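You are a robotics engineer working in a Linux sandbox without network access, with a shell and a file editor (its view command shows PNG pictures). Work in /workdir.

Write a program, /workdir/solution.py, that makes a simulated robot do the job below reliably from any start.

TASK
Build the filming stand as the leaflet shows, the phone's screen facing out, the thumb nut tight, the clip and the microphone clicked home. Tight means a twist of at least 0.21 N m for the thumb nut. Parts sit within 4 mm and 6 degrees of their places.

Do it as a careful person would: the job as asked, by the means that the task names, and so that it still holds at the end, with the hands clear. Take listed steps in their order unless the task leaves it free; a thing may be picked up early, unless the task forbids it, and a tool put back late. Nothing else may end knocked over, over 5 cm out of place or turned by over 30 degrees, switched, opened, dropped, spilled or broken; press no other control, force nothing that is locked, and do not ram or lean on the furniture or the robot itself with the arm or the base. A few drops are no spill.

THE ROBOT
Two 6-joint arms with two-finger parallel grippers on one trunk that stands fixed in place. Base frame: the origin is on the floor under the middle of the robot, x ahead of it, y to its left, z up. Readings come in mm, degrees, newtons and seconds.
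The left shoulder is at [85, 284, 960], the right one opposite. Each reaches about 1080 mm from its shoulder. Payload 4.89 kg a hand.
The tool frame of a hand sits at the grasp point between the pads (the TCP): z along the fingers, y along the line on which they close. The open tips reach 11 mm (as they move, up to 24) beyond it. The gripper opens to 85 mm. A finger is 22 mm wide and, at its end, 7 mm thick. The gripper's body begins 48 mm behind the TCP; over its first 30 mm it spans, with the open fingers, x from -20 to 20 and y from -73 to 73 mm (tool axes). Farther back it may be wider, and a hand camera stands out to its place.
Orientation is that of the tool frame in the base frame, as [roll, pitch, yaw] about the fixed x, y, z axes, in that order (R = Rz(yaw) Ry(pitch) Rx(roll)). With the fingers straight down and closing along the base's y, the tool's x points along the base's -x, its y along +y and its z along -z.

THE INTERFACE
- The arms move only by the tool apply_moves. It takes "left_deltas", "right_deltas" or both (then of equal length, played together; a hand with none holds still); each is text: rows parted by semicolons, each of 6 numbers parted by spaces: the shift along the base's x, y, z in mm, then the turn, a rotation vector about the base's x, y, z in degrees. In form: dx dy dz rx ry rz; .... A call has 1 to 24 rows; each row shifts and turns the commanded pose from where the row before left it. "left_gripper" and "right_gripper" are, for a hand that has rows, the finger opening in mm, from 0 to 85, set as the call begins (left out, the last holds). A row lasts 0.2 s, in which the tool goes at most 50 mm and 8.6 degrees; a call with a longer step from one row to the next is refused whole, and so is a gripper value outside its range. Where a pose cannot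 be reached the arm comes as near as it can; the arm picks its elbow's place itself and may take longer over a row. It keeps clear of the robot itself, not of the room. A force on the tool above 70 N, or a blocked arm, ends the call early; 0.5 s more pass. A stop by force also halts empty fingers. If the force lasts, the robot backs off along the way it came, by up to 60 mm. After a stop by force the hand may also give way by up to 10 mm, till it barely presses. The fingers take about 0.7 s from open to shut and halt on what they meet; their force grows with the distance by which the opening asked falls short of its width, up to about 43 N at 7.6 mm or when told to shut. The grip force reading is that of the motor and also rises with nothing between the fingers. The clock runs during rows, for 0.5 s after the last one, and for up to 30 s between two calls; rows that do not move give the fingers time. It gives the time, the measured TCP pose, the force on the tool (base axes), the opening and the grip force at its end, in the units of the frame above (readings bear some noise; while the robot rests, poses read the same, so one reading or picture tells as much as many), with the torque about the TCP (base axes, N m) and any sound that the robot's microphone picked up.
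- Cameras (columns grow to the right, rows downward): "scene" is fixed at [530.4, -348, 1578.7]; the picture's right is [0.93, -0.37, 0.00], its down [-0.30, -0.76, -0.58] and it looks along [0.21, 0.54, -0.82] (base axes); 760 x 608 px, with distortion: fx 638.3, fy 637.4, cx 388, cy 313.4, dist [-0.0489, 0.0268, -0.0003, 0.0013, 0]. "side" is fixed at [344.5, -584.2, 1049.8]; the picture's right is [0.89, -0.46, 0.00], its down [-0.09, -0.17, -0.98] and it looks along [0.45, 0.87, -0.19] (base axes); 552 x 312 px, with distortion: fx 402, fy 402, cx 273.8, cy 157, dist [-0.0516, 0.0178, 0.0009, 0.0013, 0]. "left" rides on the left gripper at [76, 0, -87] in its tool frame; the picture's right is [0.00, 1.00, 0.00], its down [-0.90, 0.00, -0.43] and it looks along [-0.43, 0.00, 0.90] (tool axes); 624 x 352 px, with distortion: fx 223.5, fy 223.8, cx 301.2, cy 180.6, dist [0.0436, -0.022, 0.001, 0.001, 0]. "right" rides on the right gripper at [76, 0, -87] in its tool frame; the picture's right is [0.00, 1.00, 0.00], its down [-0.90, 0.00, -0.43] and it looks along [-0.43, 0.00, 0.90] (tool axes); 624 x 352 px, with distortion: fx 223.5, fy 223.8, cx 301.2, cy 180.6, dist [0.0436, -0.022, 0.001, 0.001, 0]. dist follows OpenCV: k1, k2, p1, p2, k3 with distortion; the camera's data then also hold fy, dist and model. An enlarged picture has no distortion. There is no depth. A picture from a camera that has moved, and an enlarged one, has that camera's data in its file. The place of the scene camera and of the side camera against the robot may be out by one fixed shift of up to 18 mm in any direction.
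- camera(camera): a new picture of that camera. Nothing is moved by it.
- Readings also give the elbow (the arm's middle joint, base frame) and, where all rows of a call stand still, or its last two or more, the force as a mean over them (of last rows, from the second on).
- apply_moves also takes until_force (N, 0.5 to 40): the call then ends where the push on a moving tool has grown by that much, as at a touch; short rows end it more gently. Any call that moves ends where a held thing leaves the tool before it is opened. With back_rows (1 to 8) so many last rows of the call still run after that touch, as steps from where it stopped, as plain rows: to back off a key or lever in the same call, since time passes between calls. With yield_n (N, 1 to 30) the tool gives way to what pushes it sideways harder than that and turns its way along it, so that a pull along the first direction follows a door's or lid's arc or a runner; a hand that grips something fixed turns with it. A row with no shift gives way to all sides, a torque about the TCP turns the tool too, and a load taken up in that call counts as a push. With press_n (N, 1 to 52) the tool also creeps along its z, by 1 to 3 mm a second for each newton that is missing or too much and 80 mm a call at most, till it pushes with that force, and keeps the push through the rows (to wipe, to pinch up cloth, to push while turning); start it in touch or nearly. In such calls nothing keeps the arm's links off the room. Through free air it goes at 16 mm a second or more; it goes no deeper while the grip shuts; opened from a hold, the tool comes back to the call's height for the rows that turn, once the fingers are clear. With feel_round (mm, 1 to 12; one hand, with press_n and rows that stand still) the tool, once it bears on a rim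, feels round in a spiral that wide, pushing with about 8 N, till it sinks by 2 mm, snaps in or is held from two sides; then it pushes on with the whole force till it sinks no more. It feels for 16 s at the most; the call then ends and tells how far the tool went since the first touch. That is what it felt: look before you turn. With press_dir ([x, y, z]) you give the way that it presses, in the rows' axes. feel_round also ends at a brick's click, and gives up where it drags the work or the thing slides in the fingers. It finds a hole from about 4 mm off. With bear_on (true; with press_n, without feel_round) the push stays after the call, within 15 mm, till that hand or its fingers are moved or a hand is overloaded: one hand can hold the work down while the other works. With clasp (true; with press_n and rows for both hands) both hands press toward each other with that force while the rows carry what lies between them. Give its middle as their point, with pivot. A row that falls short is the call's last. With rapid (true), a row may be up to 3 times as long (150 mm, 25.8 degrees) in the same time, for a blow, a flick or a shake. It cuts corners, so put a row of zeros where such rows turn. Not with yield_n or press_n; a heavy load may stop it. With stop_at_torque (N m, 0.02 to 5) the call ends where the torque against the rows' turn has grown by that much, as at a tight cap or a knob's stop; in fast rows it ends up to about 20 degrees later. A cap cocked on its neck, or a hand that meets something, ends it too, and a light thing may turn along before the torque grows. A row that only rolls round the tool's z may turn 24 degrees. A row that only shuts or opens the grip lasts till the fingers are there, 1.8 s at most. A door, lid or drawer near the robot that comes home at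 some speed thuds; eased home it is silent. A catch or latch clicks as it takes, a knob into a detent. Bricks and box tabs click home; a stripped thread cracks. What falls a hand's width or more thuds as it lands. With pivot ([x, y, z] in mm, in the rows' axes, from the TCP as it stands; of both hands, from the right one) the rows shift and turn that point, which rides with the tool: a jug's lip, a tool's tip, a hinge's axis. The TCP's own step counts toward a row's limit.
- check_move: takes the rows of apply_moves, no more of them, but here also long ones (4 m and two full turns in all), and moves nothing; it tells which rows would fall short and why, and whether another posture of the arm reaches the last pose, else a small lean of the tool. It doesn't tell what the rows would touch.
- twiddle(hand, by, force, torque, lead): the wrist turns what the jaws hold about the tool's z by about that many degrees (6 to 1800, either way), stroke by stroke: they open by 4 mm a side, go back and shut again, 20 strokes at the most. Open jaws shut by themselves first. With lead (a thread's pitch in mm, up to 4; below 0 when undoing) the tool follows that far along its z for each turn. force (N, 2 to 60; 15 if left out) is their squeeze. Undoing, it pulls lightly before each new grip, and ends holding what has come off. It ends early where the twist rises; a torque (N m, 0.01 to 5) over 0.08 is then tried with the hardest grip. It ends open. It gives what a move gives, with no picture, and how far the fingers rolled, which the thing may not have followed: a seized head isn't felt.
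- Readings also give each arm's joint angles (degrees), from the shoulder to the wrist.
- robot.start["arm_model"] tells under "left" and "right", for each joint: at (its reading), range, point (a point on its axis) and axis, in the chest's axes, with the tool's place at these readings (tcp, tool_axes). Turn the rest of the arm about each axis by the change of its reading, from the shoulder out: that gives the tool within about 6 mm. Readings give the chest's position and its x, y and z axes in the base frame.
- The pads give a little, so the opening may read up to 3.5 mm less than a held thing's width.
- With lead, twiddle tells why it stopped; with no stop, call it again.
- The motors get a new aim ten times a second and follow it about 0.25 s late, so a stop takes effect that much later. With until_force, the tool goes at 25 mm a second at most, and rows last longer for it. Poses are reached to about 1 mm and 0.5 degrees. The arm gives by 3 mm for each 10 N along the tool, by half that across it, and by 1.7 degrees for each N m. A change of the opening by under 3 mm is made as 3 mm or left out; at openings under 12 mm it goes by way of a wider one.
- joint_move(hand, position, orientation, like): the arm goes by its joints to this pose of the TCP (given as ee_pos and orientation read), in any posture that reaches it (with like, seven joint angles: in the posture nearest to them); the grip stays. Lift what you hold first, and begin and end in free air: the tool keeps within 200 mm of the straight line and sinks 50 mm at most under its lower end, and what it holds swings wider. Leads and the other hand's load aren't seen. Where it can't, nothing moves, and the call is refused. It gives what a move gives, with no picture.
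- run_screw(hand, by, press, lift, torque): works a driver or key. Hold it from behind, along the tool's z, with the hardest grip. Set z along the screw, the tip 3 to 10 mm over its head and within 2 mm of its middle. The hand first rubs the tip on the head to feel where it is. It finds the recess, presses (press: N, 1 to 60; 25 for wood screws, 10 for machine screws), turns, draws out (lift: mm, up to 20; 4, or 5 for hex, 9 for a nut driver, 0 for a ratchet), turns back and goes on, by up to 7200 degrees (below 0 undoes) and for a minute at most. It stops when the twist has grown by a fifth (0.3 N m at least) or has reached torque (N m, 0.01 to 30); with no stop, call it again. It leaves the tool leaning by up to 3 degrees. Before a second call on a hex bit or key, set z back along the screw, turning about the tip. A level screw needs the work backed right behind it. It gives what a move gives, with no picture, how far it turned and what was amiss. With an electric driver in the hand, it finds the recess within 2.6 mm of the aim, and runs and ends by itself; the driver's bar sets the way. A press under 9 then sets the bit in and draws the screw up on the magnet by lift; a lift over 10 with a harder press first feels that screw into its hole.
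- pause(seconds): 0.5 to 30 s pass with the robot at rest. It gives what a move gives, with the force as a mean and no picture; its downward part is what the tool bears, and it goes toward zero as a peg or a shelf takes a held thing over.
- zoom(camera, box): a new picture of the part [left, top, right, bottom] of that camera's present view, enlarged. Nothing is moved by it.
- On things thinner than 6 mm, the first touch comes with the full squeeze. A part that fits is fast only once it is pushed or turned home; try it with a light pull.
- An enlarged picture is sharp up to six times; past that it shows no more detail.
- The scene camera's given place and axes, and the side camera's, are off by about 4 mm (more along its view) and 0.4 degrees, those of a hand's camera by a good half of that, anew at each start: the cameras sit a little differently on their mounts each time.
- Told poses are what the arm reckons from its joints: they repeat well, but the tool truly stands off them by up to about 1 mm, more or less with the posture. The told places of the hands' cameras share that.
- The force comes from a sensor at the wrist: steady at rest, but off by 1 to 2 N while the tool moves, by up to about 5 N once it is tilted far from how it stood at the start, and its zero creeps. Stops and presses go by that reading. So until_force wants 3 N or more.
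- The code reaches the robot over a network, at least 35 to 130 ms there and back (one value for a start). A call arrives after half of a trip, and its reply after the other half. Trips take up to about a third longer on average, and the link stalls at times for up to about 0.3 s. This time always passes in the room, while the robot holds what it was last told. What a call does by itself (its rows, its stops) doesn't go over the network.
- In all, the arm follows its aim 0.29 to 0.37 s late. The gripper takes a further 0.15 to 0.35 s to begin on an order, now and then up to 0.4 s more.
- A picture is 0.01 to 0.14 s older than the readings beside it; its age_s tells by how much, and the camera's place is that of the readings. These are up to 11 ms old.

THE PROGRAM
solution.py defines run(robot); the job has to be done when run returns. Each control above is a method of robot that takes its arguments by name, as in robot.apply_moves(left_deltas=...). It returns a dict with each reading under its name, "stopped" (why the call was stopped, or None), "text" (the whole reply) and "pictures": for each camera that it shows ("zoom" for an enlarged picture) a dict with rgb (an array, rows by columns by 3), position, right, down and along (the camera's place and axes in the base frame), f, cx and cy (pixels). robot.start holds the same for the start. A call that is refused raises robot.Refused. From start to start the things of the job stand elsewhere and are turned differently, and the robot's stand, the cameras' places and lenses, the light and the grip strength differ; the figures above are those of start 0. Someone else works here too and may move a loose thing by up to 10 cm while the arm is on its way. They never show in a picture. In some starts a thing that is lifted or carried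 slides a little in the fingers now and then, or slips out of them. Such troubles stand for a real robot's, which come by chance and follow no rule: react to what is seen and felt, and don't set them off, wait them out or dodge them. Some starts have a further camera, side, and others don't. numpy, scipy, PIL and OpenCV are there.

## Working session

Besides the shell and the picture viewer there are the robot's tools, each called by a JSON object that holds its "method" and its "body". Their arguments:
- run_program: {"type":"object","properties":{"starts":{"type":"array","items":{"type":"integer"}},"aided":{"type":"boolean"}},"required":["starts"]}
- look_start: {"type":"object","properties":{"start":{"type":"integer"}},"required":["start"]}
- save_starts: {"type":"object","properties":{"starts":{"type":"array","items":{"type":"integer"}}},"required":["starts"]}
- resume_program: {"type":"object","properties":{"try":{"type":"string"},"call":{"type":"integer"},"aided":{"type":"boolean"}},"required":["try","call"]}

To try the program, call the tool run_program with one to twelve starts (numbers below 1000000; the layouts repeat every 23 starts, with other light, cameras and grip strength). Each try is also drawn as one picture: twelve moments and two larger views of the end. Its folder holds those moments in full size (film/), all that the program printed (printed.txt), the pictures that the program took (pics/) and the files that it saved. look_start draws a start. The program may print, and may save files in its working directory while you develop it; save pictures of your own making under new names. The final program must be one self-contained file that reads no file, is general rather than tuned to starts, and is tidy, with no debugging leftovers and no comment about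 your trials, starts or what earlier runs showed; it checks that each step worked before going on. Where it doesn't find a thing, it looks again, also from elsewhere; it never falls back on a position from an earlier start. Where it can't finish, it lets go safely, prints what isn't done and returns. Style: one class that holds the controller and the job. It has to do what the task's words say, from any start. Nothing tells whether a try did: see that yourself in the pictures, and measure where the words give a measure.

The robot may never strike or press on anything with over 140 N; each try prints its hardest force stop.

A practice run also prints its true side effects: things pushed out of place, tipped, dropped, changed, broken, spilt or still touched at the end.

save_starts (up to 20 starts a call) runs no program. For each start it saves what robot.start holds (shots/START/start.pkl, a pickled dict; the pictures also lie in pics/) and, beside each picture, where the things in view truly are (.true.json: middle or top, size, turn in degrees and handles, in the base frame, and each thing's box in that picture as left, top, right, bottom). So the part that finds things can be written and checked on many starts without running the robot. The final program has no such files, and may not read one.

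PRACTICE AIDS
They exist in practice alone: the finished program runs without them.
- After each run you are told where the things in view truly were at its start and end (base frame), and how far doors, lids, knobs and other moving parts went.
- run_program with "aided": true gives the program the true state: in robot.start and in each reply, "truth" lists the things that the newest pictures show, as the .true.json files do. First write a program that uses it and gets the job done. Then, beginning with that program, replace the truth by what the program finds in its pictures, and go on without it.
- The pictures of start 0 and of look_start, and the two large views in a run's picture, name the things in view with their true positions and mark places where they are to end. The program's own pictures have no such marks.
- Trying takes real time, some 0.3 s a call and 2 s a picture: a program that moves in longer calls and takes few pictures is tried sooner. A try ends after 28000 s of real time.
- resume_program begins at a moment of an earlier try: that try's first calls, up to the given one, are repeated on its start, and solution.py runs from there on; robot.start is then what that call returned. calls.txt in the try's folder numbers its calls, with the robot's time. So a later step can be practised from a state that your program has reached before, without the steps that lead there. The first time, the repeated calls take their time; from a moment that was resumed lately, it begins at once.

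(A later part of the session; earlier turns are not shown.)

```bash
cd /workdir; head -150 runs/016_start7/log.txt | cut -c1-190
```

```text
  13   12    8 go_and_watch left -> True 
  19   21   18 go_and_watch left -> True 
  24   25   22 go_and_watch right -> True 
  29   30   26 go_and_watch right -> True 
  33   63   26 take_stock [7] -> None 
  33   64   26 choose_site -> None 
  33   64   26 bring bank
  33   64   26   carry <bank right #24 seat>
  33   65   26     go_and_watch left -> True 
  33   65   26     pick_up <bank right #24 seat>
  37   89   66       notice_changes right -> False 
  38   89   66       fit1 bank r sup 0.74/112 [ 0.8  0.3  0.   0.   0.  -0.1] err [ 0.5 -0.7  0.1] yaw -0.4 tilt 0.0/0
  46  100   79     pick_up -> True F [ 0.2  0.  -2.1] w 21.9/45
  46  100   79     put_on <bank right #24 seat>
  51  110   87       fit2 bank lrs sup 0.85/393 [ 0.6  0.  -0.2  0.1 -0.  -0.1] err [ 0.1 -0.3  0.9] yaw -0.3 tilt 0.4/0
  51  110   87       fit2 base lrs sup 0.69/1344 [ 0.5 -0.1  0.3 -0.   0.  -0. ] err [-0.2 -0.6  1.8] yaw -0.3 tilt 0.1/0
  56  116   91       fit3 bank lrs sup 0.80/391 [ 0.1  0.  -0.2  0.   0.   0.1] err [-0.7 -0.7  1.2] yaw -0.2 tilt 0.3/0
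  56  116   91       fit3 base lrsr sup 0.68/1407 [ 0.1 -0.1  0.3  0.  -0.1 -0.1] err [-0.2 -0.5  2.1] yaw -0.4 tilt 0.0/0
  63  127  102       lower [ 623.1 -596.3  756.6] -> 0.27 F [-0.3  0.8  2.2] w 21.9/45
  63  127  102       ease right -> None F [-0.3  0.8  2.2] w 21.9/45
  68  131  105       fit4 bank lrs sup 0.76/278 [-0.1  0.4  0.3  0.1 -0.  -0.3] err [0.1 0.4 0.9] yaw 0.4 tilt 0.1/0
  68  131  105       fit4 base lrs sup 0.68/1155 [-0.1 -0.3  0.1 -0.   0.   0.1] err [-0.  -0.3  2.2] yaw -0.3 tilt 0.1/0
  68  131  105       offset bank -> [-0.   0.6  0.2  0.1 -0.1 -0.4] 
  68  131  105 bring pole
  68  132  105   carry <pole right #18 seat>
  68  132  105     go_and_watch left -> True 
  68  132  105     pick_up <pole right #18 seat>
  72  137  112       notice_changes right -> False 
  73  138  112       fit5 pole r sup 0.68/329 [ 0.2  0.5  0.   0.  -0.   0.1] err [ 0.  -0.1  0.3] yaw -0.4 tilt 0.1/0
  82  149  127     pick_up -> True F [-0.6  0.6  0.8] w 24.0/45
  82  149  127     put_on <pole right #18 seat>
  86  155  131       fit6 pole lrs sup 0.47/573 [ 0.   0.   1.6 -0.   0.3 -0.1] err [-0.6 -0.5  4.5] yaw -0.3 tilt 0.3/0
  86  155  131       fit6 base lrs sup 0.69/914 [-0.2  0.3  0.3  0.1  0.   0.1] err [-0.2 -0.7  2.4] yaw -0.3 tilt 0.1/0
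  91  161  135       fit7 pole lrs sup 0.64/595 [ 0.   0.   3.   0.  -0.   0.1] err [-0.2  0.   1.3] yaw -0.3 tilt 0.3/0
  91  161  135       fit7 base lrsr sup 0.70/1150 [ 0.  -0.2  0.3 -0.   0.1 -0.1] err [-0.1 -0.5  2.7] yaw -0.3 tilt 0.1/0
  98  174  147       lower [ 602.5 -659.   757.2] -> 0.12 F [ 0.1 -0.2  1.7] w 24.0/45
  98  174  147       ease right -> None F [ 0.1 -0.2  1.7] w 24.0/45
 103  179  151       fit8 pole lrs sup 0.60/1036 [ 0.1 -0.1  0.1 -0.  -0.1 -0. ] err [-0.6  0.1  1.4] yaw -0.4 tilt 0.0/0
 103  179  151       fit8 base lrs sup 0.73/768 [ 0.2 -0.2  0.  -0.   0.   0.1] err [-0.3 -0.3  2.7] yaw -0.3 tilt 0.1/0
 103  179  151       offset pole -> [-0.1  0.1  0.1 -0.  -0.1 -0.1] 
 103  179  151 bring nut
 103  179  151 bring cradle
 103  179  151 bring clip
 103  179  151 bring light
 103  179  151 bring battery
 103  179  151 bring mic
 103  179  151 bring foam
 103  180  151 bring bar
 103  180  151   carry <bar right #24 seat>
 103  180  151     go_and_watch left -> True 
 103  180  151     pick_up <bar right #24 seat>
 106  186  159       notice_changes right -> False 
 107  187  159       fit9 bar r sup 0.65/570 [ 0.1 -0.1  0.1  0.  -0.  -0.1] err [ 0.1 -0.7  0.2] yaw -0.1 tilt 0.1/0
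 116  197  174     pick_up -> True F [ 0.2 -0.4 -0.3] w 32.0/45
 116  197  174     put_on <bar right #24 seat>
 121  207  180       fit10 bar lrs sup 0.75/1469 [ 0.9 -0.  -0.5  0.3 -0.  -0.1] err [-0.  -0.1  1.3] yaw -0.1 tilt 0.6/1
 121  207  180       fit10 pole lrs sup 0.58/737 [-0.8 -0.5  0.1 -0.2 -0.1 -0.3] err [0.1 0.5 1.2] yaw -0.7 tilt 0.1/0
 126  212  185       fit11 bar lrs sup 0.73/1461 [ 0.1 -0.  -0.4  0.   0.1 -0. ] err [0.2 0.3 1.3] yaw 0.1 tilt 0.1/0
 126  212  185       fit11 pole lrsr sup 0.60/771 [ 0.2  0.  -0.   0.2 -0.1  0.3] err [-0.1  0.4  1.3] yaw -0.4 tilt 0.1/0
 129  219  191       lower [ 610.7 -635.2  877.1] -> -0.11 F [0.1 0.  1.5] w 32.0/45
 129  219  191       ease right -> None F [0.1 0.  1.5] w 32.0/45
 134  224  195       fit12 bar lrs sup 0.72/1735 [ 0.1  0.3 -0.  -0.1  0.2 -0. ] err [-0.5  0.5  1.1] yaw -0.4 tilt 0.2/0
 134  224  195       fit12 pole lrs sup 0.55/499 [ 0.4  0.1  0.  -0.1  0.  -0.2] err [-0.5  0.6  1.2] yaw -0.5 tilt 0.1/0
 134  224  195       offset bar -> [-0.3  0.2 -0.   0.1  0.2  0.2] 
 134  224  195 bring nut
 134  224  195   carry <nut right #24 seat>
 134  224  195     go_and_watch left -> True 
 134  224  195     pick_up <nut right #24 seat>
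 138  232  205       notice_changes right -> False 
 139  232  205       fit13 nut r sup 0.73/137 [ 0.2  0.6  0.  -0.   0.  -0.4] err [ 0.  -0.2  0.2] yaw 0.0 tilt 0.0/0
 148  242  219     pick_up -> True F [ 0.3 -0.3  0.9] w 32.0/44
 148  242  219     put_on <nut right #24 seat>
 153  252  227       fit14 nut lrs sup 0.71/311 [ 0.7  0.  -1.   0.4  0.3 -0. ] err [0.3 0.  1. ] yaw 0.0 tilt 0.4/0
 153  252  227       fit14 bar lrs sup 0.73/1102 [-0.7  0.7 -0.  -0.1  0.1 -0. ] err [ 0.2 -0.1  1.2] yaw -0.4 tilt 0.1/0
 158  258  231       fit15 nut lrs sup 0.68/300 [-0.1  0.  -0.3  0.2  0.  -0. ] err [1.1 0.3 0.8] yaw -0.0 tilt 0.1/1
 158  258  231       fit15 bar lrsr sup 0.70/1247 [ 0.   0.  -0.1  0.1  0.1 -0.1] err [ 0.2 -0.1  1. ] yaw -0.5 tilt 0.1/0
 160  262  236       lower [ 603.4 -659.4  888.9] -> 7.73 F [-0.6  0.2  1. ] w 32.0/44
 160  262  236       ease right -> None F [-0.6  0.2  1. ] w 32.0/44
 161  334  236       >> twiddle fingers rolled: 950.0 | strokes: 6
 162  399  304       >> twiddle fingers rolled: 900.0 | strokes: 6
 163  439  370       >> twiddle fingers rolled: 308.0 | strokes: 4 | stopped: the twist at the wrist rose to the torque asked for
 163  439  409       tighten right -> False F [-0.4  0.3  0. ] w 47.9/0
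 168  443  412       fit16 nut lrs sup 0.68/426 [ 1.  -0.5 -0.1 -0.4 -0.3  0.6] err [0.7 0.3 1.3] yaw -0.0 tilt 0.4/0
 168  443  412       fit16 bar lrs sup 0.74/924 [ 0.7 -0.3  0.1  0.   0.1  0.6] err [0.4 0.4 1. ] yaw 0.1 tilt 0.2/0
 168  443  412       offset nut -> [ 0.3 -0.3 -0.1 -0.5 -0.4 -0. ] 
 168  443  412 bring cradle
 168  443  412   carry <cradle right #13 seat>
 168  444  412     go_and_watch left -> True 
 168  444  412     pick_up <cradle right #13 seat>
 171  448  418       notice_changes right -> False 
 172  449  418       fit17 cradle r sup 0.65/599 [ 0.3  0.2  0.  -0.  -0.  -0. ] err [ 0.7 -0.5  0.6] yaw -0.2 tilt 0.0/0
 178  458  429     pick_up -> True F [-0.3 -0.4 -0.8] w 8.3/45
 178  458  429     put_on <cradle right #13 seat>
 182  465  434       fit18 cradle lrs sup 0.67/1478 [ 0.4  0.  -0.8  0.1  0.5 -0.1] err [ 0.3 -0.3  1.4] yaw 0.1 tilt 0.4/1
 182  465  434       fit18 bar lrs sup 0.75/1030 [ 1.4  0.  -0.1  0.   0.   0.6] err [0.  0.2 0.9] yaw 0.1 tilt 0.2/0
 187  471  439       fit19 cradle lrs sup 0.64/1496 [ 0.2 -0.   0.  -0.  -0.   0. ] err [0.  0.3 1.2] yaw 0.4 tilt 0.3/0
 187  471  439       fit19 bar lrsr sup 0.73/1175 [ 0.1 -0.1  0.1  0.  -0.  -0. ] err [-0.   0.3  1. ] yaw 0.1 tilt 0.2/0
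 194  482  449       lower [ 617.2 -613.3  888.9] -> 0.53 F [-0.6 -0.3  1.6] w 8.3/45
 194  482  449       ease right -> None F [-0.6 -0.3  1.6] w 8.3/45
 199  487  453       fit20 cradle lrs sup 0.64/1996 [ 0.1  0.   0.6 -0.1 -0.1  0. ] err [ 0.  -0.3  1.6] yaw 0.1 tilt 0.1/0
 199  487  453       fit20 bar lrs sup 0.71/625 [-0.1  0.3 -0.1  0.  -0.1  0. ] err [-0. -0.  1.] yaw 0.1 tilt 0.1/0
 199  487  453       offset cradle -> [ 0.2 -0.3  0.7 -0.1  0.   0. ] 
 199  487  453 bring phone
 199  487  453   face_phone
 200  490  459     go_and_watch right -> True 
 201  491  459   carry <phone right #11 seat>
 201  492  459     go_and_watch left -> True 
 201  492  459     pick_up <phone right #11 seat>
 204  496  465       notice_changes right -> False 
 205  496  465       fit21 phone r sup 0.55/152 [-0.2 -0.6  0.   1.2 -0.1  0.2] err [-0.2 -1.5  1.1] yaw 0.5 tilt 1.0/0
 209  503  473     pick_up -> True F [-0.7  0.  -1.5] w 8.0/45
 209  503  473     put_on <phone right #11 seat>
 213  511  478       fit22 phone lrs sup 0.72/475 [-0.9  0.  -0.6  0.   1.2  0. ] err [-0.8 -0.   1.1] yaw 0.3 tilt 0.8/1
 213  511  478       fit22 cradle lrs sup 0.65/1849 [ 0.1 -0.2  0.3  0.  -0.1  0.1] err [ 0.1 -0.1  1.3] yaw 0.2 tilt 0.1/0
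 218  517  483       fit23 phone lrs sup 0.69/447 [ 0.1 -0.1 -0.1 -0.  -0.1  0. ] err [-0.3 -0.6  0.6] yaw 0.2 tilt 0.5/1
 218  517  483       fit23 cradle lrsr sup 0.63/1962 [ 0.1  0.   0.2 -0.1 -0.1 -0. ] err [ 0.  -0.2  1.5] yaw 0.2 tilt 0.1/0
 220  524  488       lower [ 617.  -613.1  912.8] -> 0.17 F [0.3 1.  2.8] w 8.0/45
 220  524  488       ease right -> None F [0.3 1.  2.8] w 8.0/45
 225  529  492       fit24 phone lrs sup 0.63/533 [ 0.2 -0.   0.5  0.5  0.1  0. ] err [-0.1 -0.8  1.6] yaw 0.2 tilt 0.5/0
 225  529  492       fit24 cradle lrs sup 0.56/1517 [-0.1 -0.1  0.1  0.2  0.   0.1] err [0.2 0.  1.6] yaw 0.3 tilt 0.2/0
 225  529  492       offset phone -> [ 0.3  0.1  0.4  0.3  0.1 -0.1] 
 225  529  492 bring clip
 225  529  492   carry <clip right #25 seat>
 225  529  492     go_and_watch left -> True 
 225  529  492     pick_up <clip right #25 seat>
 228  535  500       notice_changes right -> False 
 229  536  500       fit25 clip r sup 0.78/198 [ 0.5 -0.   0.  -0.  -0.   0.1] err [ 0.8 -1.   0.1] yaw -0.0 tilt 0.0/0
 237  546  513     pick_up -> True F [-0.1  0.1  1.6] w 28.1/44
 237  546  513     put_on <clip right #25 seat>
 242  558  521       fit26 clip lrs sup 0.80/329 [ 0.4 -0.  -0.6 -0.2  0.   0.2] err [ 0.4 -0.8  0.6] yaw 0.0 tilt 0.5/0
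 242  558  521       fit26 cradle lrs sup 0.56/1000 [-0.4 -0.3 -0.1  0.3  0.1 -0. ] err [ 0.4 -0.2  1.3] yaw 0.2 tilt 0.2/0
 247  564  525       fit27 clip lrs sup 0.79/330 [-0.   0.  -0.1  0.   0.2  0.1] err [ 0.5 -0.9  0.5] yaw -0.1 tilt 0.4/0
 247  564  525       fit27 cradle lrsr sup 0.54/1153 [-0.3 -0.4  0.3  0.1 -0.1  0. ] err [0.7 0.  1.6] yaw 0.2 tilt 0.3/0
 254  576  535       lower [ 616.6 -616.6  984. ] -> 1.44 F [-0.1 -0.3  1.5] w 28.1/45
 263  596  544       >> apply_moves heard: snap
 263  596  546       press_home right -> True F [-1.   0.8 28. ] w 28.1/45
 266  602  549       ease right -> None F [ 0.  -0.2  3. ] w 28.1/45
 271  607  552       fit28 clip lrs sup 0.83/531 [-0.4 -0.4  0.6  0.1  0.2 -0.1] err [ 0.1 -0.3  1.4] yaw 0.1 tilt 0.4/0
 271  607  552       fit28 cradle lrs sup 0.57/761 [-0.3 -0.4 -0.   0.2  0.1 -0.3] err [ 0.2 -0.9  1.6] yaw -0.1 tilt 0.5/0
 271  607  552       offset clip -> [-0.   0.   0.7 -0.1  0.1  0.2] 
 271  607  552 bring light
 271  607  552   carry <light right #9 seat>
 271  608  552     go_and_watch left -> True 
 271  608  552     pick_up <light right #9 seat>
 274  613  559       notice_changes right -> False 
 275  613  559       fit29 light r sup 0.50/624 [-0.1 -0.3  0.   0.  -0.  -0.1] err [ 0.9 -0.2 -0.1] yaw 0.3 tilt 0.0/0
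 282  621  571     pick_up -> True F [-0.5 -0.6 -1.1] w 18.4/45
 282  621  571     put_on <light right #9 seat>
 287  630  578       fit30 light lrs sup 0.57/1376 [ 1.   0.  -1.3  0.3 -0.2 -0. ] err [-0.7 -0.1  1.3] yaw 0.0 tilt 0.4/0
 287  630  578       fit30 bar lrs sup 0.68/767 [ 0.4 -2.4  0.1  0.3  0.1 -0.8] err [-0.9  0.1  1.1] yaw 0.3 tilt 0.5/0
```

```bash
cd /workdir; sed -n '151,215p' runs/016_start7/log.txt | cut -c1-190
```

```text
 292  635  582       fit31 light lrs sup 0.59/1435 [-0.1  0.  -0.  -0.   0.   0. ] err [0.4 0.2 1.1] yaw 0.0 tilt 0.8/1
 292  635  582       fit31 bar lrsr sup 0.74/541 [-0.2 -0.1  0.1  0.  -0.   0. ] err [-0.7  0.2  1.2] yaw 0.3 tilt 0.5/0
 294  641  587       lower [ 494.3 -622.1  888.9] -> 0.36 F [-0.3 -0.3  1.6] w 18.4/45
 294  641  587       ease right -> None F [-0.3 -0.3  1.6] w 18.4/45
 299  646  590       fit32 light lrs sup 0.57/1769 [ 0.2  0.6  0.6 -0.2  0.2 -0.3] err [-0.3 -0.5  1.1] yaw 0.1 tilt 0.4/0
 299  646  590       fit32 bar lrs sup 0.85/301 [ 0.3 -1.2 -0.1 -0.3  0.3 -1.1] err [-0.9  0.2  1.8] yaw 0.2 tilt 0.5/0
 299  646  590       offset light -> [-0.2  1.8  0.6  0.1 -0.1  0.8] 
 299  646  590 bring battery
 299  646  590   carry <battery right #24 seat>
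 299  647  590     go_and_watch left -> True 
 299  647  590     pick_up <battery right #24 seat>
 302  652  598       notice_changes right -> False 
 303  652  598       fit33 battery r sup 0.82/106 [-0.6 -0.1  0.1 -0.   0.  -1.2] err [ 0.2 -0.6  0.1] yaw -0.2 tilt 0.0/0
 312  661  612     pick_up -> True F [ 0.   0.  -0.7] w 38.1/44
 312  661  612     put_on <battery right #24 seat>
 317  671  620       fit34 battery lrs sup 0.85/247 [ 0.4  0.  -0.5  0.2  0.3  0.1] err [-0.2  0.4  0.4] yaw 0.3 tilt 0.3/1
 317  671  620       fit34 light lrs sup 0.52/1388 [ 0.1  0.3  0.  -0.2  0.  -0.1] err [ 0.1 -0.2  0.7] yaw 0.2 tilt 0.3/0
 322  677  625       fit35 battery lrs sup 0.80/197 [-0.2  0.  -0.1  0.  -0.  -0.3] err [0.7 0.  0.6] yaw -0.3 tilt 0.5/1
 322  677  625       fit35 light lrsr sup 0.55/1487 [-0.1 -0.2 -0.1 -0.3  0.1 -0. ] err [ 0.2 -0.   0.6] yaw 0.2 tilt 0.4/0
 324  682  630       lower [ 489.8 -635.3  910.1] -> 0.34 F [ 0.2 -0.2  1.7] w 38.1/44
 324  682  630       ease right -> None F [ 0.2 -0.2  1.7] w 38.1/44
 329  687  633       fit36 battery lrs sup 0.89/155 [ 0.1  0.1  0.9 -0.3 -0.2 -0.4] err [0.5 0.5 1.8] yaw -0.2 tilt 0.4/0
 329  687  633       fit36 light lrs sup 0.54/1225 [-0.2  0.5 -0.1 -0.   0.1  0.3] err [0.1 0.5 1.6] yaw 0.5 tilt 0.5/0
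 329  687  633       offset battery -> [ 0.3 -0.4  1.  -0.2 -0.3 -0.7] 
 329  687  633 bring filter
 329  687  633   carry <filter right #24 seat>
 329  688  633     go_and_watch left -> True 
 329  688  633     pick_up <filter right #24 seat>
 333  695  644       notice_changes right -> True 
 333  695  644     pick_up -> False 
 333  695  644   carry -> False 
 333  696  644   carry <filter right #24 seat>
 333  697  644     go_and_watch left -> True 
 333  697  644     pick_up <filter right #24 seat>
 336  699  648       notice_changes right -> False 
 337  700  648       fit37 filter r sup 0.67/110 [-0.2 -0.3 -0.   1.1 -0.2  0.2] err [-14.8 -25.8  -0.1] yaw 0.2 tilt 2.5/3
 341  708  656     pick_up -> True F [ 0.6 -0.4 -0.1] w 2.7/39
 341  708  656     put_on <filter right #24 seat>
 345  714  660       fit38 filter lrs sup 0.27/269 [ 1.8  0.3 -1.2  0.5  0.9  0.7] err [-30.1   9.8   2.1] yaw -0.7 tilt 0.6/1
 345  714  660       fit38 light lrs sup 0.56/1381 [ 0.2  1.4 -0.2  0.2  0.1  0.2] err [-0.4 -0.2  1.5] yaw 0.4 tilt 0.5/0
 350  721  664       fit39 filter lrs sup 0.25/277 [-1.2  0.1 -1.1  0.3  3.7 -0.6] err [-31.7  10.2   1.7] yaw -0.0 tilt 3.1/1
 350  721  664       fit39 light lrsr sup 0.55/1822 [ 0.2 -0.2 -0.2  0.2  0.1 -0. ] err [-0.5  0.   1.4] yaw 0.4 tilt 0.6/0
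 357  734  674       lower [ 500.  -604.   909.8] -> 35.05 F [-0.5  0.   1.4] w 2.7/40
 357  734  674       ease right -> None F [-0.5  0.   1.4] w 2.7/40
 358  737  676       lower [ 500.1 -603.9  909.8] -> 33.15 F [-0.6  0.   0.3] w 2.7/40
 358  737  676       ease right -> None F [-0.6  0.   0.3] w 2.7/40
 359  740  677       lower [ 499.8 -603.5  909.8] -> 31.35 F [-0.3  0.7  0.2] w 2.7/40
 363  745  679       fit40 filter lrs sup 0.24/278 [-0.3 -0.1 -2.2 -0.7  0.7 -0.3] err [-33.2  11.2  -1.2] yaw 0.9 tilt 0.6/9
 363  745  679       fit40 light lrsr sup 0.54/1853 [-0.5 -0.1 -0.5  0.   0.1 -0.1] err [0.7 0.5 0.9] yaw 0.2 tilt 0.4/1
 366  752  685       lower [ 500.3 -603.6  909.3] -> 34.52 F [-0.3  0.4  1.2] w 2.7/39
 366  752  685       ease right -> None F [-0.3  0.4  1.2] w 2.7/39
 367  755  686       lower [ 500.2 -603.4  909.3] -> 31.82 F [-0.5  0.2  0.9] w 2.7/40
 367  755  686       ease right -> None F [-0.5  0.2  0.9] w 2.7/40
 368  759  688       lower [ 500.1 -603.5  909.3] -> 30.82 F [-0.1  0.3 -0.1] w 2.7/39
 372  764  690       fit41 filter lrs sup 0.30/276 [ 0.1  0.  -2.3  0.9  0.5  0.7] err [-35.   11.8  -3.6] yaw -0.9 tilt 1.2/18
 372  764  690       fit41 light lrsr sup 0.53/1826 [-0.3  0.5 -0.1  0.2  0.1 -0.3] err [-0.5  0.1  0.8] yaw -0.1 tilt 0.0/1
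 374  770  695       lower [ 500.2 -604.   909.2] -> 33.06 F [-0.3 -0.4  0.4] w 2.7/40
 374  770  695       ease right -> None F [-0.3 -0.4  0.4] w 2.7/40
 375  773  696       lower [ 499.5 -603.3  909.2] -> 30.75 F [-0.7 -0.2  0.8] w 2.7/40
 375  773  696       ease right -> None F [-0.7 -0.2  0.8] w 2.7/40
 376  776  697       lower [ 499.3 -602.8  909.2] -> 29.54 F [-0.2 -0.6  1.2] w 2.7/40
 380  781  700       fit42 filter lrs sup 0.20/272 [-0.5 -0.2 -0.3 -1.3  0.4 -0.8] err [-35.8  11.7  -6.5] yaw 1.0 tilt 0.9/23
 380  781  700       fit42 light lrsr sup 0.55/1840 [-1.1  0.3 -0.1  0.   0.   0.3] err [0.6 0.7 0.8] yaw 0.2 tilt 0.0/1
 385  792  708       lower [ 500.2 -603.4  909.1] -> 31.24 F [-0.4  0.   0.7] w 2.7/40
 385  792  708       ease right -> None F [-0.4  0.   0.7] w 2.7/40
```

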